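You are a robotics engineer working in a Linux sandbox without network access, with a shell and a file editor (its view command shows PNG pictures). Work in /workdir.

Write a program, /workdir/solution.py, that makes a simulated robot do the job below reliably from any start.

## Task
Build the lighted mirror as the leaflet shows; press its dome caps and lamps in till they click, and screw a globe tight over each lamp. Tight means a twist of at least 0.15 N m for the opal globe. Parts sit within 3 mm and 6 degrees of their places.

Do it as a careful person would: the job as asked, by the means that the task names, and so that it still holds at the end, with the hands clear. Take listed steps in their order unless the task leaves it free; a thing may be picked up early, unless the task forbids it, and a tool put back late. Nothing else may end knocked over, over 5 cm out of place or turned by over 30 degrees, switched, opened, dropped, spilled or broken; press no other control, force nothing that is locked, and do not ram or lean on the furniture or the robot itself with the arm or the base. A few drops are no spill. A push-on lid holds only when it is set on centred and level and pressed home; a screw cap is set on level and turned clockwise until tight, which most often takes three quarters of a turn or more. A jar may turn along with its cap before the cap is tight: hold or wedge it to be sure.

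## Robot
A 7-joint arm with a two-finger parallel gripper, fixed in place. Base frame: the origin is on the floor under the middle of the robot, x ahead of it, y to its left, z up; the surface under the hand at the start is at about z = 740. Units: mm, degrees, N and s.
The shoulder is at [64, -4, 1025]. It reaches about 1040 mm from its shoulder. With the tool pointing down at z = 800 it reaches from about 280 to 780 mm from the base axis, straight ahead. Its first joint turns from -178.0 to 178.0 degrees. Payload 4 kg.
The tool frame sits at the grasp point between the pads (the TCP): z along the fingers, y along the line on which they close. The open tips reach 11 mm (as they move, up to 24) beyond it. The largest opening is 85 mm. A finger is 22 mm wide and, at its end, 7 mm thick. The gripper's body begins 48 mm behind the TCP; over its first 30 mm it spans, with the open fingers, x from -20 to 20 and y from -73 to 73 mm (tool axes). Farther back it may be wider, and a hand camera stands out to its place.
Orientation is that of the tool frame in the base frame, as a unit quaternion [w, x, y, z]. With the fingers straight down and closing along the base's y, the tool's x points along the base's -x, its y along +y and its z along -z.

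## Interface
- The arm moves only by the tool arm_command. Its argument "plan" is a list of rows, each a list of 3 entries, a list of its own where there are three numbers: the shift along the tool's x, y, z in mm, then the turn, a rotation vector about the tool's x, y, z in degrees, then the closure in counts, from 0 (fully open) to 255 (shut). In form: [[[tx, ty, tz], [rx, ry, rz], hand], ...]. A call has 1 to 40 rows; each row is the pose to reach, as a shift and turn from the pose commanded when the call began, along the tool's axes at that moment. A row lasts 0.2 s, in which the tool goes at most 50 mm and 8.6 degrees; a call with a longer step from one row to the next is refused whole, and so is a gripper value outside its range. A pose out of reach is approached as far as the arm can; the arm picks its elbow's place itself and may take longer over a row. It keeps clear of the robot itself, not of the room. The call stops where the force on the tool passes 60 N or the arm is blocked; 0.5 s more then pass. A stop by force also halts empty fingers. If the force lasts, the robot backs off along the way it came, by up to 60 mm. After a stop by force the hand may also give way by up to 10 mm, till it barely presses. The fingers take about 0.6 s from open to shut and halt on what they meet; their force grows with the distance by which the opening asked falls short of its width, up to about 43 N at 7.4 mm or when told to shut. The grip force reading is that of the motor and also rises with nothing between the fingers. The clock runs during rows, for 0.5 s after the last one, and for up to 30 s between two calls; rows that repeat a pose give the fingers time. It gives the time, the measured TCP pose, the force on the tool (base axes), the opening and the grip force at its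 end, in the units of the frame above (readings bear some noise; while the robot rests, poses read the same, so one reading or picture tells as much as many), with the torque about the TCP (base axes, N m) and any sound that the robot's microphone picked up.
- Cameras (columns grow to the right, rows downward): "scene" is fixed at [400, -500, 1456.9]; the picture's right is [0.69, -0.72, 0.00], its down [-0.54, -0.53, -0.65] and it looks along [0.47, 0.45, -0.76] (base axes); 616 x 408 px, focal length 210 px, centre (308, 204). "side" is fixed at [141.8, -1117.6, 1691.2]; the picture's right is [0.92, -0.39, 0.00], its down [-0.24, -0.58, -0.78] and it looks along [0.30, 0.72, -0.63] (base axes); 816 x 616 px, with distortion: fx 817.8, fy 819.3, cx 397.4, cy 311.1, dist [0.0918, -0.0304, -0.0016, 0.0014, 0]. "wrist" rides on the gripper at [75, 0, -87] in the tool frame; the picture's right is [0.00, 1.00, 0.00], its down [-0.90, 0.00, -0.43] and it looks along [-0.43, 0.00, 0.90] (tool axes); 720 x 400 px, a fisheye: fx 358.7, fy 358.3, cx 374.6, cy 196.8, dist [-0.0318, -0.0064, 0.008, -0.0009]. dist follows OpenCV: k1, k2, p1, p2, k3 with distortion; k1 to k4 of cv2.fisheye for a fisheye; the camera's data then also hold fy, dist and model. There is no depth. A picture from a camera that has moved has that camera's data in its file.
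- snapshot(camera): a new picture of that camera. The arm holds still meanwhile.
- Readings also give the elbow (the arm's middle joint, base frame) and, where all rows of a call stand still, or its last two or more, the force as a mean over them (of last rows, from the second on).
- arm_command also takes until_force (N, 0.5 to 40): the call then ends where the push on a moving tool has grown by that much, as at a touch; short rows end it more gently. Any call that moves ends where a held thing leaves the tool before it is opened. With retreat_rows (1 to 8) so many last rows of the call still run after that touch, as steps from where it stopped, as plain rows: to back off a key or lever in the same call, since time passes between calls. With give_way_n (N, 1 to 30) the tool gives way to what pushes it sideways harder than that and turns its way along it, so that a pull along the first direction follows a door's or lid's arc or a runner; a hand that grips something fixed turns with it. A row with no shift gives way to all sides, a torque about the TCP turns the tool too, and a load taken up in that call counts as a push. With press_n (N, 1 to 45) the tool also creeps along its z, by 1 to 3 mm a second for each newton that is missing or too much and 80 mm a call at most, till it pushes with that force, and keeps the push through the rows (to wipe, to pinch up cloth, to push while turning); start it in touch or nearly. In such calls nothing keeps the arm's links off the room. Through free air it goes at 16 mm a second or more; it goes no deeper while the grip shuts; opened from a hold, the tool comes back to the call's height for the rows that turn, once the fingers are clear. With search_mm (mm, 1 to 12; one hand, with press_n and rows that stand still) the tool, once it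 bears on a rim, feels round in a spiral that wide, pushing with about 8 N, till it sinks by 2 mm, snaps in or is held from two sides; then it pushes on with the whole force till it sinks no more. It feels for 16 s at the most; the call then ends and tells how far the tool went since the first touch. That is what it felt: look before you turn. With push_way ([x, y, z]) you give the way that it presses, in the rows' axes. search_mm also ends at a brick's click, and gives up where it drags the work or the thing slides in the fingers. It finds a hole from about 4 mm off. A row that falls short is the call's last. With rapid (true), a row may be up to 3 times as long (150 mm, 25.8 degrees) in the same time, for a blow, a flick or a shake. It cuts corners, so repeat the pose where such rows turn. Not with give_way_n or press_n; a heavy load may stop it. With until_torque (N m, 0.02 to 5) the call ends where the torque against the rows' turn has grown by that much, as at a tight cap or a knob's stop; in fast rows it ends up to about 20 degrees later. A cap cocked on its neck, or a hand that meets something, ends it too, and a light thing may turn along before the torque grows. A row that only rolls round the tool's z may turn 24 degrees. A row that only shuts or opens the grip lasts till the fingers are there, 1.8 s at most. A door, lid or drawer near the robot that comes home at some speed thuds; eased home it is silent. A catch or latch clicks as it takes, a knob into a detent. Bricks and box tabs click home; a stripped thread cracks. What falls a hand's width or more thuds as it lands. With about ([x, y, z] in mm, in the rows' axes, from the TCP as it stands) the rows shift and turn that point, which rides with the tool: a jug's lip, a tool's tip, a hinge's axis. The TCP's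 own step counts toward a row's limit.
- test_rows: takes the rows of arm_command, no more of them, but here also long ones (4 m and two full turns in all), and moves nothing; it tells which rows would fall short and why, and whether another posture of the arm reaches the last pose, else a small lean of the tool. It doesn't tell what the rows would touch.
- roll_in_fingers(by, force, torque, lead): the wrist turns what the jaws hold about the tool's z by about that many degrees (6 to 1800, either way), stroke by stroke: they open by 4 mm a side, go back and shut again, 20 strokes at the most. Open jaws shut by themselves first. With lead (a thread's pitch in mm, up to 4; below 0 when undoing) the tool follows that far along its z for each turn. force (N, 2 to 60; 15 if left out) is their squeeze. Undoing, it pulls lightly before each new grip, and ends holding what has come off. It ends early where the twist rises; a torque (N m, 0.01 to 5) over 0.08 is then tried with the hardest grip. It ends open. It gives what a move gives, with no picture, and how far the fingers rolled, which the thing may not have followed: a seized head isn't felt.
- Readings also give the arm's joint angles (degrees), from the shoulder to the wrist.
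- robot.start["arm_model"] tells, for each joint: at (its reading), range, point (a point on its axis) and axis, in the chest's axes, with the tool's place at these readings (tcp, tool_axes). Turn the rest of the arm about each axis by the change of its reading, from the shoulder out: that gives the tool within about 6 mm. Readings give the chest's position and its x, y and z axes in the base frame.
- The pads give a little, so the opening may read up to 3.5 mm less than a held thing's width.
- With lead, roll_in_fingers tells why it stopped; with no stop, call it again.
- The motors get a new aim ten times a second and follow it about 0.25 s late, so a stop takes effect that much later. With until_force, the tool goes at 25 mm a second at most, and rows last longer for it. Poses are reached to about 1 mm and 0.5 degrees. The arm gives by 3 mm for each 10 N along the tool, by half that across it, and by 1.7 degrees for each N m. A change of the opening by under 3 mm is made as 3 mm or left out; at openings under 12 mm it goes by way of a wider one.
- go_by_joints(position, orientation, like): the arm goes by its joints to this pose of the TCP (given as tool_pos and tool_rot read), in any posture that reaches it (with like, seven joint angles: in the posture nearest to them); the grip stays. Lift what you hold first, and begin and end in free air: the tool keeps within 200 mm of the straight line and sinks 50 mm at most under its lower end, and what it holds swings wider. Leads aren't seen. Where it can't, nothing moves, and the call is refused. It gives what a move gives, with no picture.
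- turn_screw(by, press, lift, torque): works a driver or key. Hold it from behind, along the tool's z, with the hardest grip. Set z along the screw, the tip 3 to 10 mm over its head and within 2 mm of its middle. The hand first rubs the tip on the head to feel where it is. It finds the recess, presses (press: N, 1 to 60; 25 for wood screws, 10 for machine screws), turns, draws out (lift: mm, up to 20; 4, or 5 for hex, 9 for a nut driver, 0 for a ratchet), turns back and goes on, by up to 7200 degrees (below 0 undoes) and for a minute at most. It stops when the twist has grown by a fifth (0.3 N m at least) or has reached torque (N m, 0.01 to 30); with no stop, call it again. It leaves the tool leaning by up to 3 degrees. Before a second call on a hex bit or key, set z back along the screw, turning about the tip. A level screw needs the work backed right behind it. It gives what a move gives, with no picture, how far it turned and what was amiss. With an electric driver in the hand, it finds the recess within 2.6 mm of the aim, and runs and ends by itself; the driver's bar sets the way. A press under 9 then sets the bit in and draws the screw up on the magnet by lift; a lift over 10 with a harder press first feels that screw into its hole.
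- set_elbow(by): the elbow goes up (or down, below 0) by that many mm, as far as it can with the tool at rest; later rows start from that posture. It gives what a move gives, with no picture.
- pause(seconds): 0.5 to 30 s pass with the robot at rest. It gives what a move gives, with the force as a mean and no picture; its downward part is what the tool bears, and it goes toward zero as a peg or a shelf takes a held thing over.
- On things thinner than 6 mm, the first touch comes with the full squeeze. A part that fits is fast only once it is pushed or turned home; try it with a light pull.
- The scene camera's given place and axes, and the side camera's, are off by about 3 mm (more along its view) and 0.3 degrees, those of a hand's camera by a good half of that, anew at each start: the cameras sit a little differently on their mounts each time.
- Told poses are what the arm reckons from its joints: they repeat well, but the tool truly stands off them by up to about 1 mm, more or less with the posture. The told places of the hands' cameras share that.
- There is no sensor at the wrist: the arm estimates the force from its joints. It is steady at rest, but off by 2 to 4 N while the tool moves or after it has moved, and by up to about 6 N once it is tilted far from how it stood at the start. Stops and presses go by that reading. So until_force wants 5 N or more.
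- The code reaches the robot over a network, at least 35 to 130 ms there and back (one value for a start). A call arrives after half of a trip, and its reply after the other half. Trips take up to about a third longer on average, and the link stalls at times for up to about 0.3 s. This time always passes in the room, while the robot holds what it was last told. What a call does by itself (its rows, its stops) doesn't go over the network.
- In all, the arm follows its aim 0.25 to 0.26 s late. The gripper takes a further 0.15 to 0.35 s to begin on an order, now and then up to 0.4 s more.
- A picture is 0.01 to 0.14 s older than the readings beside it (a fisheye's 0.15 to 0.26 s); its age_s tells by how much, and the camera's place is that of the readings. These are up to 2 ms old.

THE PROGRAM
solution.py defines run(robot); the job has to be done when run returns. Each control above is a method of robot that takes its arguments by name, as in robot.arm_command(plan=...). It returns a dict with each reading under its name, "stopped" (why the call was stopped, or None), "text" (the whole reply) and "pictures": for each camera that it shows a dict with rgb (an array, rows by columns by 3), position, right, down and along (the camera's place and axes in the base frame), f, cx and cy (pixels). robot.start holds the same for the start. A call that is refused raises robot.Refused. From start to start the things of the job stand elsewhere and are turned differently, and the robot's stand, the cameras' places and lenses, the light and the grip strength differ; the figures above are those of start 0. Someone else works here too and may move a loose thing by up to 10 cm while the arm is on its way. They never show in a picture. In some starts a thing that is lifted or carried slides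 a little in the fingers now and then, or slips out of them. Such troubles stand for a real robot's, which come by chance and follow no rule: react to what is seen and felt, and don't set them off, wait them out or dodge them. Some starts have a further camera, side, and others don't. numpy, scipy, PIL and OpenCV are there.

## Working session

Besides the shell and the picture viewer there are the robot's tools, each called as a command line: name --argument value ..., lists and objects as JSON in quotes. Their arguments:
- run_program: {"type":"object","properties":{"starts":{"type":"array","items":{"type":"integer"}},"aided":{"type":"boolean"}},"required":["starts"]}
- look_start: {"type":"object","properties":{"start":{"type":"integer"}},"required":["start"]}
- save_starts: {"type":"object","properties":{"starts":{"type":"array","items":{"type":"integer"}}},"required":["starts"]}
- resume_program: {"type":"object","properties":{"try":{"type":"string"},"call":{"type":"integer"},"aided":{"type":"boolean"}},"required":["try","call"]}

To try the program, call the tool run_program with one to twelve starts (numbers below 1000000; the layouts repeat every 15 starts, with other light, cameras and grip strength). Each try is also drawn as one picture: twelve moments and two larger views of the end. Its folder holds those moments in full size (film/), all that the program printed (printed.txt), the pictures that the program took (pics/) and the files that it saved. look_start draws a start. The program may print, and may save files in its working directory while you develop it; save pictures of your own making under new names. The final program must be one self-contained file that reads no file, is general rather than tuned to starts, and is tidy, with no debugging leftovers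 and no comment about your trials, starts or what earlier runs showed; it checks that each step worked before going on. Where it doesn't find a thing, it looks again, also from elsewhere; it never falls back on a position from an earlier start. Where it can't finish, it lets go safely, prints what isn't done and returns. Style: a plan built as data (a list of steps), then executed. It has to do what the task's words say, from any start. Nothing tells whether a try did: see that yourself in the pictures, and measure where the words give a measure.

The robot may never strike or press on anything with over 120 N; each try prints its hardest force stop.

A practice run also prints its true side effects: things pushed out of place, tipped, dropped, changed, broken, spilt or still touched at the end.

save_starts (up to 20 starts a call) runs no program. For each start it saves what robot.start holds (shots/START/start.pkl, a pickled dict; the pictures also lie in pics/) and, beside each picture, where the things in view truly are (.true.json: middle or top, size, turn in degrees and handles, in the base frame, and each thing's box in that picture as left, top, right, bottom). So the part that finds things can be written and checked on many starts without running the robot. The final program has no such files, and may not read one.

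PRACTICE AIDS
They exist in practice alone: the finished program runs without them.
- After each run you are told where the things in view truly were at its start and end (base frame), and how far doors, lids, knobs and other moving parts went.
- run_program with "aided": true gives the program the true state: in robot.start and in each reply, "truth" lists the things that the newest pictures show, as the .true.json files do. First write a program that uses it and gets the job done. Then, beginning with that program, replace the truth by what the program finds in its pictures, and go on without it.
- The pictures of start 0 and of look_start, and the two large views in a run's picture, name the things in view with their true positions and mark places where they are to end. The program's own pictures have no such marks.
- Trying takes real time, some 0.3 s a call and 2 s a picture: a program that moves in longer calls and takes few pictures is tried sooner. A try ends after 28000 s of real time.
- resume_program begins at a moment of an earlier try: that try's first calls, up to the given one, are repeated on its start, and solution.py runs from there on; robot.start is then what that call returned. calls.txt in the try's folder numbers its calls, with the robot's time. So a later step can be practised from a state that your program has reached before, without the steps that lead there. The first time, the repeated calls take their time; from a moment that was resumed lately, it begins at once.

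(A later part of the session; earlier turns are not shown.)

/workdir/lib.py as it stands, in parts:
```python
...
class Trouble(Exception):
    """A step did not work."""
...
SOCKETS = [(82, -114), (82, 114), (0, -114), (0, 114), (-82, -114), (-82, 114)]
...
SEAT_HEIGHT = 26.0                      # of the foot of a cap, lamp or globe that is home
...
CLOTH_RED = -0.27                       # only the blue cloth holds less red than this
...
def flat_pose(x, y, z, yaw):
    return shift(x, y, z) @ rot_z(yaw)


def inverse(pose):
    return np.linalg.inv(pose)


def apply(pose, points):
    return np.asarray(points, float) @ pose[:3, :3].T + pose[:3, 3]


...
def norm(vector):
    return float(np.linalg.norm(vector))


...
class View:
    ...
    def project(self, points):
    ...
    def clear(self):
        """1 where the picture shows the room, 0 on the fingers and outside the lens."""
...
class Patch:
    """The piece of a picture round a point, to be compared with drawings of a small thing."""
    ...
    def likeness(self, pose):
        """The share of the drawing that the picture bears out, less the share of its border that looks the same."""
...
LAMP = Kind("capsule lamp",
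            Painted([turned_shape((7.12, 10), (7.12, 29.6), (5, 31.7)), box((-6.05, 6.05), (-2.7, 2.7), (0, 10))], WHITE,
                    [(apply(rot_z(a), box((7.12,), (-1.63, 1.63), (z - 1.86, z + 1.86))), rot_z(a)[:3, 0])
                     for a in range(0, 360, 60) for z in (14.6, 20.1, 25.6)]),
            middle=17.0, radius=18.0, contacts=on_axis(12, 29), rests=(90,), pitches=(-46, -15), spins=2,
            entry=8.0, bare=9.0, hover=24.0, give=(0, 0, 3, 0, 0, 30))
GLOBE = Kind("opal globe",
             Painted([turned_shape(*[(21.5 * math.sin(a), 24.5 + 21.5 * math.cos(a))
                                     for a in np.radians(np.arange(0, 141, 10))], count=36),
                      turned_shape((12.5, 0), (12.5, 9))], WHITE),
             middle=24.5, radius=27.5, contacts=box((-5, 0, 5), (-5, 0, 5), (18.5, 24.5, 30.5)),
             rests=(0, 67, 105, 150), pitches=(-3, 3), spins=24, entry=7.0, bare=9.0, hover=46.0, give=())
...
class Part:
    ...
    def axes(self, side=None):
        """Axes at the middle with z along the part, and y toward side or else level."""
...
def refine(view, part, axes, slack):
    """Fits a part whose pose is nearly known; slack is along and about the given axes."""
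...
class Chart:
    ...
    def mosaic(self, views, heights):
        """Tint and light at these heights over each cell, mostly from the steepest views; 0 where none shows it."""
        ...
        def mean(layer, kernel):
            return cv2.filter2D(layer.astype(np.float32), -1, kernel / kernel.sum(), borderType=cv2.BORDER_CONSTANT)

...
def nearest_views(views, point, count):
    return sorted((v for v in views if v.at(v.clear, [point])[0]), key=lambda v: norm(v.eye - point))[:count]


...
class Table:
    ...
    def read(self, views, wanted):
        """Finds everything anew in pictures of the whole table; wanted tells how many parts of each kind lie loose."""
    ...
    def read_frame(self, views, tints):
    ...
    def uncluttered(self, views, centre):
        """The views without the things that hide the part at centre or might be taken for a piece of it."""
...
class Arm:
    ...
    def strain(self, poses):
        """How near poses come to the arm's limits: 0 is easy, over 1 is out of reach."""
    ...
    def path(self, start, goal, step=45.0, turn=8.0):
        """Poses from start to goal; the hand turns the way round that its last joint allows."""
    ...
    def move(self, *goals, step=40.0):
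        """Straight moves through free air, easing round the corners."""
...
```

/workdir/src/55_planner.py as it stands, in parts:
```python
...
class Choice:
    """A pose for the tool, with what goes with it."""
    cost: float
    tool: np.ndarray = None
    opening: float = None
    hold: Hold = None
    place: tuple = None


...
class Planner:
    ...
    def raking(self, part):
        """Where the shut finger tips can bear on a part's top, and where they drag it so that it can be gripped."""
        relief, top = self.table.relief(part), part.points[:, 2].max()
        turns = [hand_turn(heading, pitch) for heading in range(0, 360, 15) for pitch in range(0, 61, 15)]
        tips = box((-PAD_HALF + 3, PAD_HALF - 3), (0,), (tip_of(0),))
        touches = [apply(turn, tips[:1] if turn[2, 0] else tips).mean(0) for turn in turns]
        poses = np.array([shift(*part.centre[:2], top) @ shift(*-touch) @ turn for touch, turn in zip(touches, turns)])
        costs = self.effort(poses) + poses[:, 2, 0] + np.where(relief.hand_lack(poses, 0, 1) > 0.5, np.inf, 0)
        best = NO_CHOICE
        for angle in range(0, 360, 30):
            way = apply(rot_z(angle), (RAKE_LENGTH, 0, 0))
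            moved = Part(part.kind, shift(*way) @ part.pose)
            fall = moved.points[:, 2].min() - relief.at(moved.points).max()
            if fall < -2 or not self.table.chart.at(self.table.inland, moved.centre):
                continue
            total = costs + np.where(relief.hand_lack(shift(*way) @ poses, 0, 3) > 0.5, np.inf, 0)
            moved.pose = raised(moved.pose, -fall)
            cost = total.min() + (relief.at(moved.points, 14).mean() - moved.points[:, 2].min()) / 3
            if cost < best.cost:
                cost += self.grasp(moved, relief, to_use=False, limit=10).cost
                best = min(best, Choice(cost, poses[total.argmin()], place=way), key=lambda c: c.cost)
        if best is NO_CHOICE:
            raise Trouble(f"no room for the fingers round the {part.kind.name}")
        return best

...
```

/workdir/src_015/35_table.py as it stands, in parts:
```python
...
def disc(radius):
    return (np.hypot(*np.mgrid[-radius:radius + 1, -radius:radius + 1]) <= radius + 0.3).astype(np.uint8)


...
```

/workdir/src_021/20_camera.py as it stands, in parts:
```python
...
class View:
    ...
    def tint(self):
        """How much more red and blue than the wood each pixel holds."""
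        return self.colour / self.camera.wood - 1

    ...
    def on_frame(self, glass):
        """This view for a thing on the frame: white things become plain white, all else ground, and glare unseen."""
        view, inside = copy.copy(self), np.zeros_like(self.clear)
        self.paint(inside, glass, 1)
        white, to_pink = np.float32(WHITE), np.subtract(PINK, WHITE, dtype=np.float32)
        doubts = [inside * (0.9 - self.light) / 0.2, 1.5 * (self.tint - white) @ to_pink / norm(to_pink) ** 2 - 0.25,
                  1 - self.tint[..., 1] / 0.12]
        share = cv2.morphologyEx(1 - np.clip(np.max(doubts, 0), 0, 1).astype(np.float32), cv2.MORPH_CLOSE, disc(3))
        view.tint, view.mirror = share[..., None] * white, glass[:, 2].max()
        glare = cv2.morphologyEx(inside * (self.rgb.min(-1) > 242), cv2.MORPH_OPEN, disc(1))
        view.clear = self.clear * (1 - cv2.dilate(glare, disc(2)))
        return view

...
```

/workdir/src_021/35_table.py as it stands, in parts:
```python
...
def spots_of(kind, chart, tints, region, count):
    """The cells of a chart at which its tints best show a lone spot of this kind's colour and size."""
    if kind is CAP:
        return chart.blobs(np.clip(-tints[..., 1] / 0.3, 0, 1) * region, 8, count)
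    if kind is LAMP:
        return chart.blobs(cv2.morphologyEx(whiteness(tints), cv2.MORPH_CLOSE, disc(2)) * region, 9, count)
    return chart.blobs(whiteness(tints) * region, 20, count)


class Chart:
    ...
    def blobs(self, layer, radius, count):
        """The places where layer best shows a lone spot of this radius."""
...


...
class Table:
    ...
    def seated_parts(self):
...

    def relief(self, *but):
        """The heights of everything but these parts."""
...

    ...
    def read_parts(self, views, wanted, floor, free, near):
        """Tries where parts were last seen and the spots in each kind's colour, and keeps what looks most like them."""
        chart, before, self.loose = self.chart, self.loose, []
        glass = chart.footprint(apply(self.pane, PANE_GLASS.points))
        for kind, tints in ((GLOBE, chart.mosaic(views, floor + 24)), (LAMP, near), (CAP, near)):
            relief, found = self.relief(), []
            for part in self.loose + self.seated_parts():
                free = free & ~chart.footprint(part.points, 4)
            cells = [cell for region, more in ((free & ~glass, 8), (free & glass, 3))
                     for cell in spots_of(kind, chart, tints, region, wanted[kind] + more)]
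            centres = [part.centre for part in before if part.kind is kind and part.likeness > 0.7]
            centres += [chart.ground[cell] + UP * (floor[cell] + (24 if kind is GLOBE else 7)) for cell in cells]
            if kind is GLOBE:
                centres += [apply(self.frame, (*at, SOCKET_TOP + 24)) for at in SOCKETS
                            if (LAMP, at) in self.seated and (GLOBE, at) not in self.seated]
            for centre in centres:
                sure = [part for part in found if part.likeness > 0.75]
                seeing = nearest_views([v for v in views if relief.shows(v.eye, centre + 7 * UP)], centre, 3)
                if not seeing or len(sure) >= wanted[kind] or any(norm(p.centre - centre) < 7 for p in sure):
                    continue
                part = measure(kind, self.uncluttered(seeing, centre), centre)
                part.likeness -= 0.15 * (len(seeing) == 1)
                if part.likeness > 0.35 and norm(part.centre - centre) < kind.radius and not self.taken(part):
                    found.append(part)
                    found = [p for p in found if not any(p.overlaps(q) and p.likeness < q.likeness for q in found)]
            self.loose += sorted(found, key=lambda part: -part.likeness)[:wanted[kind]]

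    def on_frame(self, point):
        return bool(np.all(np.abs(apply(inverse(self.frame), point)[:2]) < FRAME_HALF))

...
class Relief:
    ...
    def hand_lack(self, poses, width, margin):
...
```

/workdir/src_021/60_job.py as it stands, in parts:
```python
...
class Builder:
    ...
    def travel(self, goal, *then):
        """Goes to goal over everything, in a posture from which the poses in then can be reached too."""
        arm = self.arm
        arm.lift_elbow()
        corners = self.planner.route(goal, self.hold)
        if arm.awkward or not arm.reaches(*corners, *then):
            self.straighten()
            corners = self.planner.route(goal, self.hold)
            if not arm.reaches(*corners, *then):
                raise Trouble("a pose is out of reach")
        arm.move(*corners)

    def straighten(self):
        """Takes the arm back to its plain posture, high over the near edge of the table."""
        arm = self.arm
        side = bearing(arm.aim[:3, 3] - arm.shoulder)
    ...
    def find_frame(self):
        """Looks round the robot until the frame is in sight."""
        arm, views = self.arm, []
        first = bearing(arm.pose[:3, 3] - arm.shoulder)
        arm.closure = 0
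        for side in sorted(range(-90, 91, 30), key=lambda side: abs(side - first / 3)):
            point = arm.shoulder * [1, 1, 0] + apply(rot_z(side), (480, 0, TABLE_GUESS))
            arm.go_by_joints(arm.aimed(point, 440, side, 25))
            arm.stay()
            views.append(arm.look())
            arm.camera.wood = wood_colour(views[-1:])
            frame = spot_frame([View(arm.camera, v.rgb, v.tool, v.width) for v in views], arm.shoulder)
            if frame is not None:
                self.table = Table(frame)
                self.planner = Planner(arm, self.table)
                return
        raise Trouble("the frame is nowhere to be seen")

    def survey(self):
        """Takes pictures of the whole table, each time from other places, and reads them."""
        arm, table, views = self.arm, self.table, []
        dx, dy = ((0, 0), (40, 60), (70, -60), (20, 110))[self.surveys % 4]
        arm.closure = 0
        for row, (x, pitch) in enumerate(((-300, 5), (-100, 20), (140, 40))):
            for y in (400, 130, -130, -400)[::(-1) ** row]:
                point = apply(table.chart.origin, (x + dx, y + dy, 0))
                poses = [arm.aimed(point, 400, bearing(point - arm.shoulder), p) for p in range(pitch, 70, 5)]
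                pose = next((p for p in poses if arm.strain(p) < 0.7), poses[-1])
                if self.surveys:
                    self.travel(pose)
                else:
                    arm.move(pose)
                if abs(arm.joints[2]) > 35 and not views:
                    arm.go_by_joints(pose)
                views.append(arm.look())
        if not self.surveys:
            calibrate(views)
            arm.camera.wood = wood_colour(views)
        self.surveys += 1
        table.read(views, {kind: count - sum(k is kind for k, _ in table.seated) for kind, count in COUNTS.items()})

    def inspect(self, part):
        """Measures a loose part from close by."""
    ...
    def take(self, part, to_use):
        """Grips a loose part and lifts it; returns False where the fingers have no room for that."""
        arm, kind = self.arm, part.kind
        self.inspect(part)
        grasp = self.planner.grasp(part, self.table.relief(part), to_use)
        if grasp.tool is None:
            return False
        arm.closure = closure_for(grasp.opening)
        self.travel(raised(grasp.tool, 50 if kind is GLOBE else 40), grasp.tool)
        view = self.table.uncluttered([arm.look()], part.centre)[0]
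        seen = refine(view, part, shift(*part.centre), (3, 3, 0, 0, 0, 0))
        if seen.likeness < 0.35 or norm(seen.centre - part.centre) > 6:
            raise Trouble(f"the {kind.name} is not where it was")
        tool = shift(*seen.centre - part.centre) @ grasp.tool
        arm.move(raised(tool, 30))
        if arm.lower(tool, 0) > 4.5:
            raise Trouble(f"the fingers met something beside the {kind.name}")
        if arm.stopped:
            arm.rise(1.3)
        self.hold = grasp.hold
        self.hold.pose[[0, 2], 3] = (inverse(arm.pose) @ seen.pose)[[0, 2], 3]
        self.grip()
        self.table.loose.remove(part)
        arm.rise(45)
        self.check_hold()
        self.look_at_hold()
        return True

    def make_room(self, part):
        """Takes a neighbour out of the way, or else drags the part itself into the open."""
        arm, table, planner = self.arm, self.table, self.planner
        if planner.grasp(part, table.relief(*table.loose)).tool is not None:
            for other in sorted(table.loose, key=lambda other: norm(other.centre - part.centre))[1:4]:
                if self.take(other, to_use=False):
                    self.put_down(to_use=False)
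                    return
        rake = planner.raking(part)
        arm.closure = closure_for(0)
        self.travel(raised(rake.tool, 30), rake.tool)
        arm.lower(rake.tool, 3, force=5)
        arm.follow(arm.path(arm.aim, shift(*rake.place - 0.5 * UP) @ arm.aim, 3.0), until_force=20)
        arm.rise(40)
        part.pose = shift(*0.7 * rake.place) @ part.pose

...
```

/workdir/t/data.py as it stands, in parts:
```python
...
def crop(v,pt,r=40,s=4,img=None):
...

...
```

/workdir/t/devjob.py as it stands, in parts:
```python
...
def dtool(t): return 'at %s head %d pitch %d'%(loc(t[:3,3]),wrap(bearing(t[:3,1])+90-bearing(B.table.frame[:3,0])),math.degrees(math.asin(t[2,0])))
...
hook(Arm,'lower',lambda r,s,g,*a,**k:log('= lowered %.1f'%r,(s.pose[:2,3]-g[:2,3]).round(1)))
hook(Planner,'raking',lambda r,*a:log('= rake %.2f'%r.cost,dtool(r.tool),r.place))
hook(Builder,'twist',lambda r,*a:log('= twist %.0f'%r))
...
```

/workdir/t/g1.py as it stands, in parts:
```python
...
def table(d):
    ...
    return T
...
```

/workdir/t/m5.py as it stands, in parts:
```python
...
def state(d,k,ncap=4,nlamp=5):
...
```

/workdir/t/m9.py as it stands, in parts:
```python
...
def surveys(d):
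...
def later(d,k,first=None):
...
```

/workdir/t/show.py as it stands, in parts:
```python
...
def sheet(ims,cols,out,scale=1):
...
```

View /workdir/v/a.png

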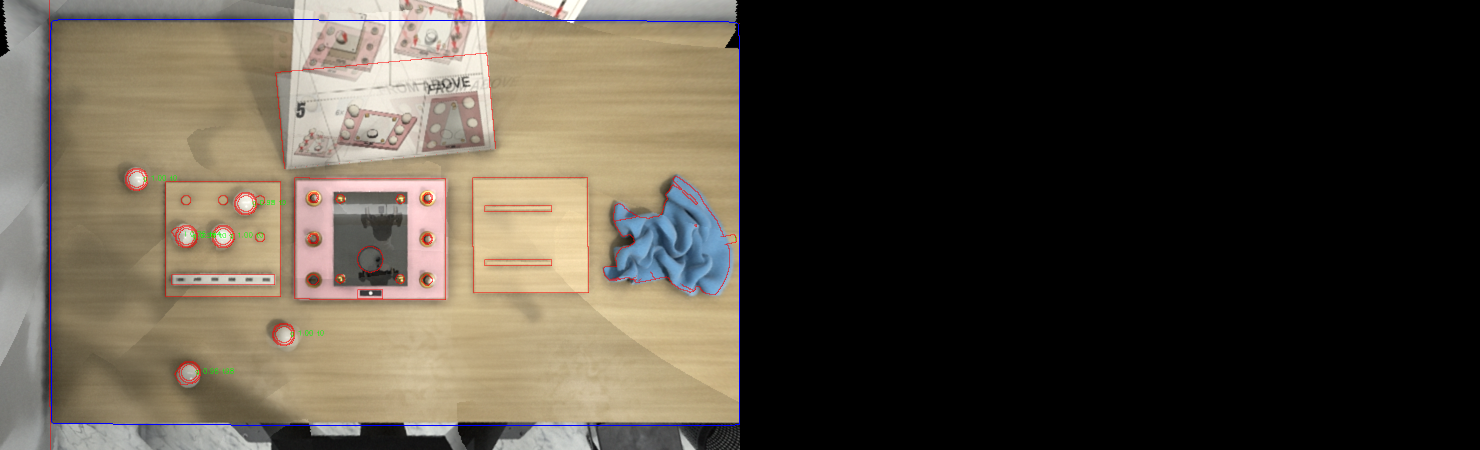

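```bash
cd /workdir && grep -n "DROPPED\|=== STEP\|TROUBLE\|= table\|= present" runs/021_start39/log.txt | sed -n 14,42p | cut -c1-200; cat t/faults2.py; cat t/data.py; cat t/short.py
```

```text
230:=== STEP press_in capsule lamp call 190
256:= present (82, -114) at [ 81.8 -94.9  61.4] head 89 pitch -45
263:=== STEP press_in capsule lamp call 214
315:= present (82, 114) at [80.  95.7 60.4] head -96 pitch -45
322:=== STEP press_in capsule lamp call 259
373:= present (0, -114) at [ -3.6 -96.3  61.9] head 101 pitch -38
380:=== STEP press_in capsule lamp call 303
432:= present (0, 114) at [ 3.9 95.5 61. ] head -78 pitch -45
439:=== STEP press_in capsule lamp call 348
489:= DROPPED capsule lamp [-113.2 -177.1   78.5]
490:!!! TROUBLE drop
520:= table [601.2  45.6 740. ] [('dome cap', 0, 0), ('capsule lamp', 2, 2), ('opal globe', 6, 6)] [] mount [ 75.18  -0.35 -88.11] weak []
569:= DROPPED capsule lamp [-78.6 -95.7  83.8]
570:!!! TROUBLE drop
603:= table [600.8  45.6 740. ] [('dome cap', 0, 0), ('capsule lamp', 2, 2), ('opal globe', 6, 6)] [] mount [ 75.18  -0.35 -88.11] weak []
654:= present (-82, -114) at [-90.  -94.9  60.4] head 112 pitch -45
658:!!! TROUBLE the hand has slid off the place
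687:= table [601.9  45.7 740. ] [('dome cap', 0, 0), ('capsule lamp', 2, 2), ('opal globe', 6, 6)] [] mount [ 75.18  -0.35 -88.11] weak []
692:!!! TROUBLE the capsule lamp is not where it was
722:= table [600.7  45.7 740. ] [('dome cap', 0, 0), ('capsule lamp', 2, 2), ('opal globe', 6, 6)] [] mount [ 75.18  -0.35 -88.11] weak []
727:!!! TROUBLE the capsule lamp is not where it was
755:= table [601.2  45.4 740. ] [('dome cap', 0, 0), ('capsule lamp', 2, 2), ('opal globe', 6, 6)] [] mount [ 75.18  -0.35 -88.11] weak [('capsule lamp', array([ -45.3, -479.6,    7.1]), 0.69), ('caps
760:!!! TROUBLE the capsule lamp is not where it was
791:= table [600.5  45.5 740. ] [('dome cap', 0, 0), ('capsule lamp', 2, 2), ('opal globe', 6, 6)] [] mount [ 75.18  -0.35 -88.11] weak []
797:!!! TROUBLE the capsule lamp is not where it was
825:= table [601.7  45.6 740. ] [('dome cap', 0, 0), ('capsule lamp', 2, 2), ('opal globe', 6, 6)] [] mount [ 75.18  -0.35 -88.11] weak []
833:!!! TROUBLE no room for the fingers round the capsule lamp
_follow=Arm.follow; _rng=[]
def _f(s,poses,rest=2,**o):
    poses=list(poses); h=B.hold if B else None
    if not _rng: _rng.append(np.random.default_rng(int(abs(s.robot.start['tool_pos'][0])*10)))
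    rng=_rng[0]
    if h is not None and h.kind is not None and not o and norm(poses[-1][:2,3]-s.aim[:2,3])>120 and B.table.on_frame(poses[-1][:3,3]) and rng.random()<.16:
        share=rng.uniform(.5,1); total=norm(poses[-1][:2,3]-s.aim[:2,3])
        k=next(i for i,p in enumerate(poses) if norm(poses[-1][:2,3]-p[:2,3])<=(1-share)*total)
        _follow(s,poses[:k+1],rest=1); c=s.closure; s.open(h.width+6); s.closure=c; s.stay()
        log('= DROPPED',h.kind and h.kind.name,loc(s.pose[:3,3]))
        raise Trouble('drop')
    return _follow(s,poses,rest,**o)
Arm.follow=_f
import sys,glob,pickle,cv2,numpy as np
sys.path.insert(0,'/workdir'); sys.path.insert(0,'/workdir/t')
from lib import *
from show import sheet
np.set_printoptions(precision=2,suppress=True,linewidth=200)
def tool_of(st):
    w,x,y,z=st['tool_rot']; p=shift(*st['tool_pos']); p[:3,:3]=Rotation.from_quat([x,y,z,w]).as_matrix(); return p
def view(f,cam=None):
    o=pickle.load(open(f,'rb')); T=tool_of(o['state'])
    v=View(cam or Camera(o['picture'],T),cv2.imread(f[:-3]+'png')[:,:,::-1],T,o['state']['width']); v.tag=o['tag']; v.truth=o['truth']; v.name=f; v.state=o['state']; return v
def camera_of(d):
    import os
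    if os.path.exists(d+'/cam.pk'):
        cam=Camera.__new__(Camera); vars(cam).update(pickle.load(open(d+'/cam.pk','rb'))); return cam
    c=d+'/camera.pkl'
    if os.path.exists(c): return pickle.load(open(c,'rb'))
    fs=sorted(glob.glob(d+'/v*.pkl'))[:9]; cam=view(fs[0]).camera; vs=[view(f,cam) for f in fs]
    calibrate(vs); cam.wood=wood_colour(vs); pickle.dump(cam,open(c,'wb')); return cam
def views(d,tag=None):
    cam=camera_of(d)
    return [view(f,cam) for f in sorted(glob.glob(d+'/v*.pkl')) if tag is None or pickle.load(open(f,'rb'))['tag'].startswith(tag)]
def crop(v,pt,r=40,s=4,img=None):
    c=np.round(v.project(pt)).astype(int); im=np.pad(v.rgb if img is None else img,((200,200),(200,200),(0,0)))
    c=np.clip(c,-100,[800,500])
    return cv2.resize(im[c[1]+200-r:c[1]+200+r,c[0]+200-r:c[0]+200+r],None,fx=s,fy=s,interpolation=cv2.INTER_CUBIC)

def overlay(v,pts,s=2,col=(0,255,0),im=None):
    if im is None: im=cv2.resize(v.rgb,None,fx=s,fy=s,interpolation=cv2.INTER_CUBIC)
    for p in pts: cv2.circle(im,tuple(np.round(((p+.5)*s-.5)*16).astype(int)),12,col,-1,cv2.LINE_AA,4)
    return im
def true_frame(v):
    fr=[t for t in v.truth if 'frame' in t['name']][0]; return flat_pose(fr['centre'][0],fr['centre'][1],740,fr['yaw']+90)
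PLAN[:]=[PLAN[0],PLAN[1],PLAN[5],PLAN[11]]
ATTEMPTS=2
```

```bash
cd /workdir && cat > t/m13.py <<'E'
from t.m9 import *
import glob
ims=[]
for d in sorted(glob.glob('runs/021_*')):
    S=surveys(d)
    for k in range(1,len(S)):
        n=sum(q is LAMP for q,_ in S[k][1]); g=sum(q is GLOBE for q,_ in S[k][1])
        if not S[k][2] or g or (n==6) or (k>1 and S[k][1].keys()==S[k-1][1].keys() and '39' not in d) or k>3: continue
        T,vs,w=later(d,k); T.read_frame(vs,T.chart.mosaic(vs,20)); out=[]
        for at in SOCKETS:
            p=Part(LAMP,T.frame@flat_pose(*at,SEAT_HEIGHT+4,90)); see=T.uncluttered(nearest_views(vs,p.centre,3),p.centre)
            l=[Patch(v,LAMP.look,p.centre,30).likeness(p.pose) for v in see]
            r=[refine(v,p,p.axes(),(1,1,3,5,5,0)).likeness for v in see]
            out.append('%s%.2f/%.2f'%('*' if (LAMP,at) in T.seated else ' ',np.mean(l),np.mean(r)))
        print(d,k,*out,flush=True)
E
timeout 570 python3 -m t.m13
```

```text
runs/021_start30 1  0.23/0.35  0.15/0.23  0.43/0.54  0.32/0.58  0.45/0.64  0.33/0.61
runs/021_start30 3  0.20/0.34  0.28/0.46  0.52/0.72  0.45/0.71  0.17/0.34  0.40/0.73
runs/021_start32 1  0.13/0.16  0.11/0.15  0.37/0.44  0.50/0.75  0.39/0.53  0.30/0.61
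runs/021_start32 2  0.23/0.30  0.15/0.22  0.40/0.59  0.38/0.52  0.42/0.78  0.56/0.76
runs/021_start33 1  0.14/0.21  0.09/0.16  0.38/0.54  0.36/0.65  0.44/0.71  0.40/0.66
runs/021_start33 2 *0.94/0.94 *0.96/0.96 *0.90/0.91 *0.95/0.97 *0.88/0.96  0.46/0.79
runs/021_start35 1 *0.97/0.98 *0.84/0.96  0.39/0.56  0.42/0.69  0.51/0.75  0.34/0.65
runs/021_start37 1  0.15/0.20  0.09/0.13  0.41/0.48  0.43/0.66  0.34/0.61  0.23/0.49
runs/021_start37 2  0.33/0.39  0.31/0.37  0.39/0.59  0.41/0.54  0.40/0.77  0.49/0.77
runs/021_start37 3 *0.96/0.97 *0.91/0.92 *0.92/0.93  0.48/0.70  0.17/0.40  0.29/0.58
runs/021_start39 1  0.35/0.45  0.19/0.27  0.50/0.66  0.37/0.66  0.46/0.68  0.27/0.59
runs/021_start39 2 *0.94/0.94 *0.94/0.97 *0.89/0.94 *0.92/0.97  0.41/0.79  0.66/0.85
runs/021_start39 3 *0.94/0.96 *0.89/0.96 *0.89/0.96 *0.87/0.95  0.90/0.96  0.40/0.71
runs/021_start40 1  0.24/0.35  0.16/0.21  0.47/0.59  0.51/0.79  0.41/0.59  0.30/0.56
runs/021_start40 2  0.27/0.40  0.28/0.41  0.50/0.77  0.43/0.56  0.46/0.81  0.68/0.86
runs/021_start40 3 *0.95/0.97 *0.95/0.96  0.48/0.74  0.39/0.65  0.35/0.56  0.44/0.76
runs/021_start41 1  0.28/0.38  0.29/0.39  0.44/0.59  0.47/0.77  0.38/0.57  0.29/0.57
runs/021_start41 2  0.38/0.59  0.41/0.57  0.47/0.79  0.37/0.54  0.36/0.76  0.54/0.77
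runs/021_start41 3 *0.89/0.90 *0.92/0.94 *0.89/0.97 *0.90/0.96 *0.94/0.98  0.47/0.76
runs/021_start42 1  0.34/0.38  0.16/0.23  0.38/0.56  0.49/0.77  0.43/0.62  0.39/0.70
runs/021_start42 2 *0.90/0.90  0.37/0.46  0.44/0.67  0.41/0.53  0.42/0.79  0.68/0.86
runs/021_start42 3 *0.94/0.96 *0.92/0.97 *0.93/0.98 *0.91/0.98 *0.88/0.96  0.48/0.79
runs/021_start43 1  0.22/0.35  0.19/0.28  0.44/0.60  0.39/0.67  0.37/0.67  0.31/0.58
runs/021_start43 3  0.36/0.54  0.26/0.41  0.32/0.51  0.51/0.71  0.20/0.45  0.35/0.65
runs/021_start44 1 *0.95/0.98 *0.88/0.95  0.53/0.68 *0.84/0.92  0.48/0.71 *0.90/0.95
```

```bash
cd /workdir && cat > t/w6.py <<'E'
from t.m9 import *
ims=[]
for k in (1,2,3):
    T,vs,w=later('runs/021_start39',k); T.read_frame(vs,T.chart.mosaic(vs,20))
    for at in SOCKETS[4:]:
        c=apply(T.frame,(*at,45))
        for v in nearest_views(vs,c,3): ims.append(crop(v,c,30,4))
sheet(ims,6,'v/a.png')
E
timeout 300 python3 -m t.w6; grep -n "#55[0-9] \|#54[5-9] " runs/021_start39/log.txt | cut -c1-200
```

```text
641:#545 arm_ 1  t 866.8 r1453 [428.0, 332.7, 767.3] F [0.2, 2.2, -3.1] Tz 0.09 w 14.0 j [94, 62, 43, 102, 14, 33, -110]
642:#546 arm_ 5  t 868.4 r1455 [427.9, 332.8, 812.7] F [0.6, 1.7, -4.5] Tz -0.27 w 14.0 j [96, 56, 45, 102, 15, 37, -108]
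643:#547 snap held
647:#548 set_ 0 {'by': 300} t 871.1 r1459 [428.0, 332.8, 812.6] F [1.0, 2.4, -3.2] Tz -0.13 w 14.0 j [76, 49, 12, 101, 50, 50, -137] out of reach, approached as far as the arm can: row 1
648:#550 arm_ 27  t 877.2 r1467 [511.3, -49.9, 832.4] F [1.5, 3.7, 16.8] Tz -0.11 w 14.0 j [22, 42, -2, 116, 72, 52, 27]
649:#551 arm_ 3  t 878.4 r1470 [510.9, -50.6, 825.7] F [2.1, 2.8, 20.3] Tz -0.27 w 14.0 j [21, 43, -2, 116, 71, 51, 28] heard: snap
650:#552 snap held
653:#553 arm_ 3  t 879.9 r1473 [510.8, -50.6, 817.5] F [2.0, 1.6, 20.7] Tz -0.23 w 13.5 j [21, 44, -2, 116, 72, 50, 26]
655:#554 arm_ 13 {'until_force': 7.0} t 881.6 r1476 [509.1, -46.4, 811.1] F [0.8, 7.1, 1.4] Tz -0.17 w 4.8 j [21, 44, -2, 116, 72, 50, 26] stopped in row 6: TOUCH
657:#555 arm_ 10 {'press_n': 10, 'search_mm': 3} t 894.9 r1499 [502.9, -39.0, 801.4] F [0.9, 2.6, -0.4] Tz -0.18 w 0.0 j [23, 46, -2, 117, 73, 50, 23] the tool went since the first touch: [-6.0, 7.7, 
659:#556 arm_ 1  t 896.1 r1500 [502.9, -39.0, 801.5] F [1.1, 2.7, -0.7] Tz -0.2 w 8.0 j [23, 46, -2, 117, 73, 50, 23] heard: thud
660:#557 arm_ 6  t 897.9 r1502 [502.7, -39.2, 851.9] F [3.0, 3.1, -2.3] Tz -0.33 w 8.0 j [22, 38, -4, 117, 68, 53, 32]
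661:#559 arm_ 18  t 902.3 r1506 [334.7, 512.7, 1020.6] F [1.0, 1.8, -0.6] Tz -0.08 w 85.2 j [52, 37, -21, 61, 13, 79, -8]
```

View /workdir/v/a.png

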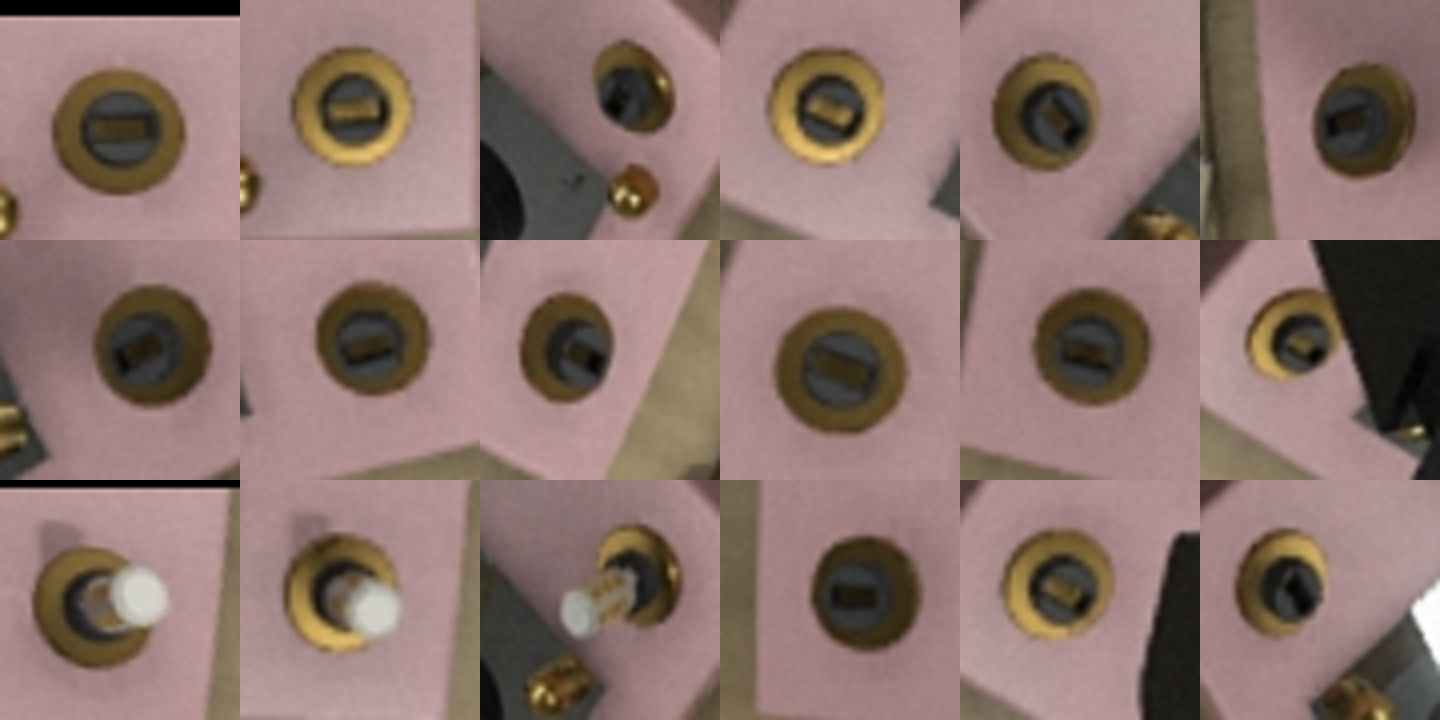

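```bash
cd /workdir && cat > /tmp/e2.py <<'E'
import sys; sys.path.insert(0,'/workdir')
from t.ed import *
sub('src/20_camera.py','''        doubts = [inside * (0.9 - self.light) / 0.2, 1.5 * (self.tint - white) @ to_pink / norm(to_pink) ** 2 - 0.25,
                  1 - self.tint[..., 1] / 0.12]''','''        doubts = [(np.where(inside, 0.9, 0.65) - self.light) / 0.2, 1 - self.tint[..., 1] / 0.12,
                  1.5 * (self.tint - white) @ to_pink / norm(to_pink) ** 2 - 0.25]''')
sub('src/35_table.py','''    if kind is LAMP:
        return chart.blobs(cv2''','''    if kind is LAMP:    # at the cloth's edge, its blue and the wood blend to white
        region = region * ~ndimage.binary_dilation(tints[..., 0] < CLOTH_RED, disc(5))
        return chart.blobs(cv2''')
sub('src/35_table.py','''            relief, found = self.relief(), []
            for part in self.loose + self.seated_parts():''','''            relief, found = self.relief(), self.standing_lamps(views) if kind is LAMP else []
            for part in self.loose + self.seated_parts() + found:''')
sub('src/35_table.py','''    def on_frame(self, point):''','''    def standing_lamps(self, views):
        """Lamps that have fallen into a free socket and stand there loose."""
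        parts = [Part(LAMP, self.frame @ flat_pose(*at, SEAT_HEIGHT + 3, 90))
                 for at in SOCKETS if self.pane_home and (LAMP, at) not in self.seated]
        for part in parts:
            seeing = self.uncluttered(nearest_views(views, part.centre, 3), part.centre)
            part.likeness = sum(Patch(view, LAMP.look, part.centre, 30).likeness(part.pose) for view in seeing) / 3
        return [part for part in parts if part.likeness > 0.7]

    def on_frame(self, point):''')
E
python3 /tmp/e2.py && ./mk.sh && timeout 570 python3 -m t.m13
```

```text
runs/021_start30 1  0.01/0.01  0.02/0.02  0.02/0.02  0.02/0.03  0.02/0.02  0.04/0.05
runs/021_start30 3  0.01/0.01  0.04/0.05  0.04/0.03  0.04/0.05  0.01/0.01  0.03/0.05
runs/021_start32 1  0.01/0.01  0.01/0.02  0.02/0.01  0.02/0.03  0.01/0.02  -0.00/-0.01
runs/021_start32 2  -0.00/-0.00  -0.01/-0.01  0.01/0.02  -0.01/-0.01  -0.01/-0.01  0.00/0.01
runs/021_start33 1  0.00/0.01  0.00/0.01  0.02/0.03  0.01/0.02  0.01/0.01  0.05/0.06
runs/021_start33 2 *0.94/0.95 *0.96/0.97 *0.92/0.93 *0.97/0.98 *0.95/0.98  0.00/0.00
runs/021_start35 1 *0.98/0.99 *0.86/0.96  0.01/0.01  0.02/0.01  0.01/0.01  -0.03/0.06
runs/021_start37 1  0.03/0.03  0.00/0.00  0.05/0.06  0.03/0.01  0.00/0.00  0.02/0.03
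runs/021_start37 2  0.00/0.00  0.01/0.01  0.01/0.01  -0.01/0.08  0.01/0.01  0.00/0.00
runs/021_start37 3 *0.96/0.97 *0.93/0.94 *0.93/0.95  0.02/0.00  0.01/0.00  0.02/0.02
runs/021_start39 1  0.01/0.02  0.02/0.02  0.04/0.03  0.04/0.06  0.02/0.03  0.00/0.01
runs/021_start39 2 *0.94/0.95 *0.95/0.97 *0.94/0.95 *0.96/1.00  -0.00/-0.01  0.03/0.04
runs/021_start39 3 *0.94/0.97 *0.92/0.97 *0.93/0.98 *0.91/0.97  0.96/0.98  0.04/0.03
runs/021_start40 1  0.00/0.00  0.00/0.00  0.02/-0.00  0.01/0.02  0.01/0.02  0.00/0.00
runs/021_start40 2  0.01/0.01  0.04/0.05  0.01/0.01  -0.01/-0.01  -0.01/-0.00  0.06/0.07
runs/021_start40 3 *0.95/0.97 *0.95/0.96  0.01/0.02  0.02/0.03  0.01/0.01  0.01/0.01
runs/021_start41 1  0.03/0.05  0.04/0.05  0.04/-0.01  0.08/0.10  0.01/0.01  0.01/0.01
runs/021_start41 2  0.00/-0.00  0.05/0.05  0.01/0.02  -0.01/-0.01  0.00/-0.00  0.00/0.00
runs/021_start41 3 *0.89/0.90 *0.90/0.93 *0.93/0.98 *0.99/1.00 *0.96/0.98  0.03/0.01
runs/021_start42 1  0.06/0.06  0.01/0.02  0.05/0.05  0.13/0.17  0.08/0.09  0.03/0.03
runs/021_start42 2 *0.90/0.91  0.14/0.19  0.03/0.04  -0.00/-0.00  -0.00/-0.00  0.03/0.01
runs/021_start42 3 *0.96/0.97 *0.94/0.98 *0.97/0.99 *0.94/1.00 *0.90/0.97  0.02/0.03
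runs/021_start43 1  0.02/0.02  0.01/0.02  0.08/0.11  0.00/0.01  0.00/0.00  0.02/0.03
runs/021_start43 3  0.01/0.01  0.00/0.00  0.01/0.01  0.02/0.01  0.01/0.01  0.04/0.06
runs/021_start44 1 *0.97/0.98 *0.89/0.95  0.04/0.06 *0.91/0.95  0.06/0.13 *0.97/0.99
```

```bash
cd /workdir && cat > /tmp/e3.py <<'E'
import sys; sys.path.insert(0,'/workdir')
from t.ed import *
sub('src/35_table.py','sure = [part for part in found if part.likeness > 0.75]','sure = [part for part in found if part.likeness > 0.85]')
sub('src/60_job.py','''        arm.move(*corners)

''','''        arm.move(*corners)
        if norm(arm.state["force"]) > 14:
            raise Trouble("the hand has met something on its way")

''')
sub('src/60_job.py','range(-90, 91, 30), key','range(-50, 51, 25), key')
sub('src/60_job.py','''        arm, table, views = self.arm, self.table, []
        dx, dy = ((0, 0), (40, 60), (70, -60), (20, 110))[self.surveys % 4]
''','''        arm, table, relief, views = self.arm, self.table, self.table.relief(), []
        dx, dy = ((0, 0), (40, 50), (70, -60), (20, -30))[self.surveys % 4]
''')
sub('src/60_job.py','''                pose = next((p for p in poses if arm.strain(p) < 0.7), poses[-1])
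''','''                pose = next((p for p in poses if arm.strain(p) < 0.7 and relief.hand_lack(p[None], 85, 40)[0] < 0),
                            poses[-1])
''')
sub('src/60_job.py','''        self.inspect(part)
        grasp =''','''        if kind is not LAMP or part.tilt > 1:   # a standing lamp is in a socket, whose place is known
            self.inspect(part)
        grasp =''')
sub('src/55_planner.py','''    place: tuple = None
''','''    place: tuple = None     # a pin or socket, and the way round to put a part in there
    way: np.ndarray = None  # along which to drag a part
''')
sub('src/55_planner.py','place=way)','way=way)')
sub('src/60_job.py','rake.place','rake.way',0)
sub('t/devjob.py',"dtool(r.tool),r.place))","dtool(r.tool),r.way))")
E
python3 /tmp/e3.py && ./mk.sh && timeout 300 python3 -m t.m11 021_start39,-2 021_start39,3 021_start40,-1 021_start33,-1; cat t/faults.py
```

```text
021_start39 -2 [('lamp', [-82.0, -114.0, 46.0], np.float64(0.93)), ('lamp', [6.0, 383.0, 15.0], 0.75)]
021_start39 3 [('lamp', [-82.0, -114.0, 46.0], np.float64(0.96)), ('lamp', [175.0, 331.0, 10.0], 0.87)]
021_start40 -1 [('lamp', [8.0, 385.0, 16.0], 0.7), ('lamp', [194.0, 274.0, 7.0], 0.68)]
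021_start33 -1 [('lamp', [5.0, 57.0, 37.0], 0.97)]
PLAN[:]=[PLAN[0],PLAN[1],PLAN[5],PLAN[6],PLAN[11],PLAN[12]]
ATTEMPTS=5
_follow=Arm.follow; _dropped=set()
def _f(s,poses,rest=2,**o):
    poses=list(poses); h=B.hold if B else None
    if h is not None and not o and h.kind not in _dropped and norm(poses[-1][:2,3]-s.aim[:2,3])>120:
        _dropped.add(h.kind); rng=np.random.default_rng(int(abs(s.robot.start['tool_pos'][0])*10)+len(_dropped))
        share=rng.uniform(.15,.95); total=norm(poses[-1][:2,3]-s.aim[:2,3])
        k=next(i for i,p in enumerate(poses) if norm(poses[-1][:2,3]-p[:2,3])<=(1-share)*total)
        _follow(s,poses[:k+1],rest=1); c=s.closure; s.open(h.width+6); s.closure=c; s.stay()
        log('= DROPPED',h.kind and h.kind.name,loc(s.pose[:3,3]))
        raise Trouble('the arm: the held thing left the tool')
    return _follow(s,poses,rest,**o)
Arm.follow=_f
_twist=Builder.twist; _jam=[]
def _t(s,*a):
    if not _jam and s.wound>400 and any(k is GLOBE for k,_ in s.table.seated):
        _jam.append(1); raise Trouble('the globe jams')
    return _twist(s,*a)
Builder.twist=_t
```

```bash
cd /workdir && timeout 500 python3 -m t.m9 "[-1,-2,-3]" 021_start40 021_start37 021_start33; timeout 100 python3 -m t.m11 021_start40,-1
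```

```text
021_start40 -1 17s [([300.0, 228.0, 13.0], 0.65, 102, 379), ([268.0, 370.0, 6.0], 0.57, 103, 442)]
021_start40 -2 17s [([-30.0, 46.0, 35.0], 0.9, 87, 2), ([-34.0, 452.0, 9.0], 0.58, 115, 407)]
021_start40 -3 17s [([302.0, 226.0, 8.0], 0.64, 101, 381), ([200.0, 280.0, 14.0], 0.62, 102, 330)]
021_start37 -1 14s [([50.0, 73.0, 38.0], 0.99, 94, 5)]
021_start37 -2 13s [([122.0, 278.0, 25.0], 0.55, 113, 220)]
021_start37 -3 12s [([50.0, 73.0, 37.0], 0.88, 95, 5)]
021_start33 -1 14s [([5.0, 57.0, 37.0], 0.97, 95, 4)]
021_start33 -2 14s [([328.0, 232.0, 8.0], 0.65, 95, 368)]
021_start33 -3 11s [([6.0, 57.0, 37.0], 0.96, 93, 4)]
021_start40 -1 [('lamp', [8.0, 385.0, 16.0], 0.7), ('lamp', [194.0, 274.0, 7.0], 0.68)]
```

View /workdir/v/a.png

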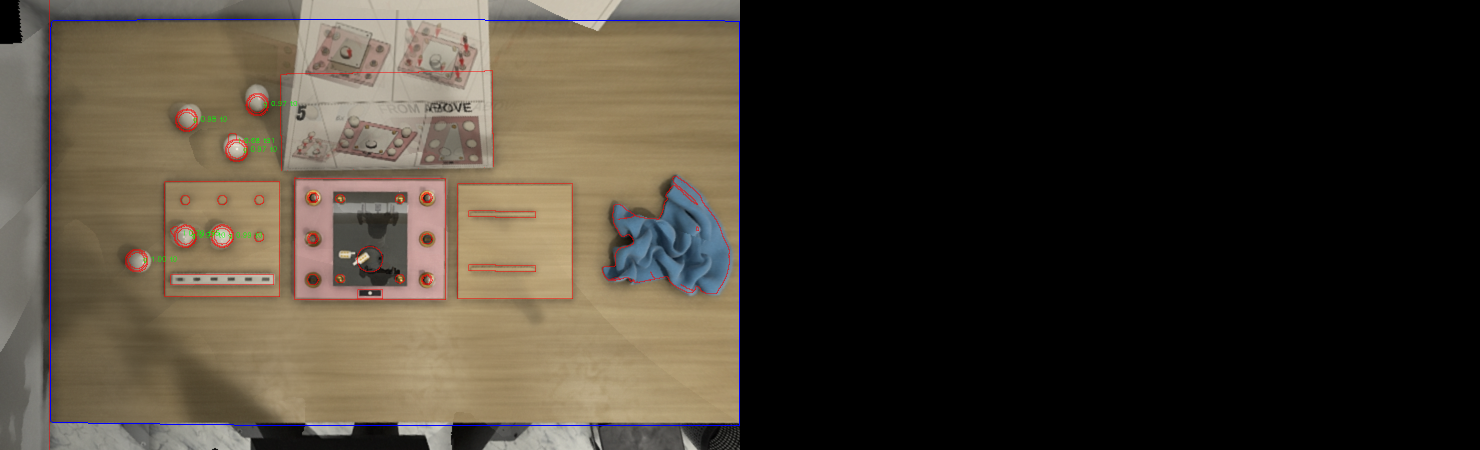

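```bash
cd /workdir && cat > t/m14.py <<'E'
from t.m9 import *
import lib
_m=lib.measure
def m(kind,views,centre):
    p=_m(kind,views,centre)
    if T.on_frame(centre) and kind is want: print('   try',apply(I,centre).round(),len(views),'->',apply(I,p.centre).round(),'%.2f'%p.likeness,'t%d'%p.tilt)
    return p
lib.measure=m
for a in sys.argv[1:]:
    r,k=a.split(','); T,vs,w=later('runs/'+r,int(k)); I=inverse(T.frame); want=CASES[r][0][0]
    print(a,[apply(I,c[1:]).round() for c in CASES[r]]); T.read(vs,w)
    print('  ',[(apply(I,p.centre).round().tolist(),round(p.likeness,2)) for p in T.loose if p.kind is want])
E
timeout 500 python3 -m t.m14 021_start40,-1 021_start40,-3 021_start37,-2 021_start33,-2
```

```text
021_start40,-1 [array([-32.,  45.,  33.]), array([-41.,  17.,  51.])]
   try [ 57. -65.  33.] 3 -> [ 60. -57.  33.] 0.43 t87
   try [57. 63. 33.] 3 -> [66. 43. 31.] 0.20 t83
   try [ 61. -43.  33.] 3 -> [ 62. -49.  30.] 0.38 t89
   try [ 61. -13.  33.] 3 -> [63. -2. 32.] 0.31 t87
   try [61. 27. 33.] 3 -> [62. 34. 31.] 0.32 t87
   [([9.0, 385.0, 16.0], 0.7), ([194.0, 274.0, 7.0], 0.68)]
021_start40,-3 [array([-32.,  45.,  33.]), array([-41.,  17.,  51.])]
   try [-119.  103.   29.] 3 -> [-127.  111.   26.] 0.48 t93
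   try [ 75. -37.  33.] 3 -> [ 83. -25.  33.] 0.38 t92
   try [73. 37. 33.] 3 -> [89. 15. 32.] 0.27 t82
   try [-43.  29.  33.] 3 -> [-31.  43.  31.] 0.78 t87
   try [ 1. 65. 33.] 3 -> [ 3. 56. 30.] 0.27 t76
   try [67. 71. 33.] 3 -> [73. 50. 27.] 0.48 t89
   [([187.0, 282.0, 7.0], 0.87), ([255.0, 363.0, 7.0], 0.63)]
021_start37,-2 [array([50., 72., 33.])]
   try [47. 84. 29.] 3 -> [50. 74. 36.] 0.99 t89
   [([50.0, 74.0, 36.0], 0.99)]
021_start33,-2 [array([ 4., 56., 33.])]
   try [57. 62. 33.] 3 -> [67. 55. 25.] 0.20 t86
   try [ 52. -64.  33.] 3 -> [ 56. -61.  35.] 0.04 t95
   try [-27. -16.  51.] 3 -> [-28. -19.  41.] 0.17 t93
   try [62. 38. 33.] 3 -> [67. 48. 32.] 0.33 t92
   [([317.0, 235.0, 8.0], 0.62)]
```

```bash
cd /workdir && cat > t/w7.py <<'E'
from t.m9 import *
import lib
_m=lib.measure; rec=[]
def m(kind,views,centre):
    p=_m(kind,views,centre)
    if kind is LAMP and p.likeness>.6: rec.append((p,views,centre))
    return p
lib.measure=m; ims=[]
for a in sys.argv[1:]:
    r,k=a.split(','); T,vs,w=later('runs/'+r,int(k)); I=inverse(T.frame); rec.clear(); T.read(vs,w)
    for p,views,c in rec:
        if not any(p is q for q in T.loose): continue
        g=min((q for q in T.loose if q.kind is GLOBE),key=lambda q:norm(q.centre-c))
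        print(apply(I,c).round(),apply(I,p.centre).round(),p.likeness,'globe',apply(I,g.centre).round(),norm(g.centre-c),[round(Patch(v,LAMP.look,c,30).likeness(p.pose),2) for v in views])
        for v in views:
            im=v.rgb.copy(); im[v.clear==0]//=2
            cv2.polylines(im,[cv2.convexHull(v.project(p.points).round().astype(np.int32))],True,(255,0,0))
            ims.append(crop(v,p.centre,40,3,im))
sheet(ims,6,'v/a.png')
E
timeout 500 python3 -m t.w7 021_start40,-1 021_start40,-3
```

```text
[203. 277.   7.] [194. 274.   7.] 0.6768947655398038 globe [177. 266.  28.] 35.78615980655576 [np.float64(0.83), np.float64(0.52)]
[ 13. 395.  15.] [  9. 385.  16.] 0.7010431484115695 globe [  5. 369.  35.] 34.50158294465595 [np.float64(0.61), np.float64(0.79)]
[195. 289.   7.] [187. 282.   7.] 0.8722222222222222 globe [176. 266.  28.] 36.53141465008994 [np.float64(0.81), np.float64(0.93)]
[265. 361.   7.] [255. 363.   7.] 0.629423938634465 globe [237. 366.  27.] 35.19359581917687 [np.float64(0.29), np.float64(0.98), np.float64(0.62)]
```

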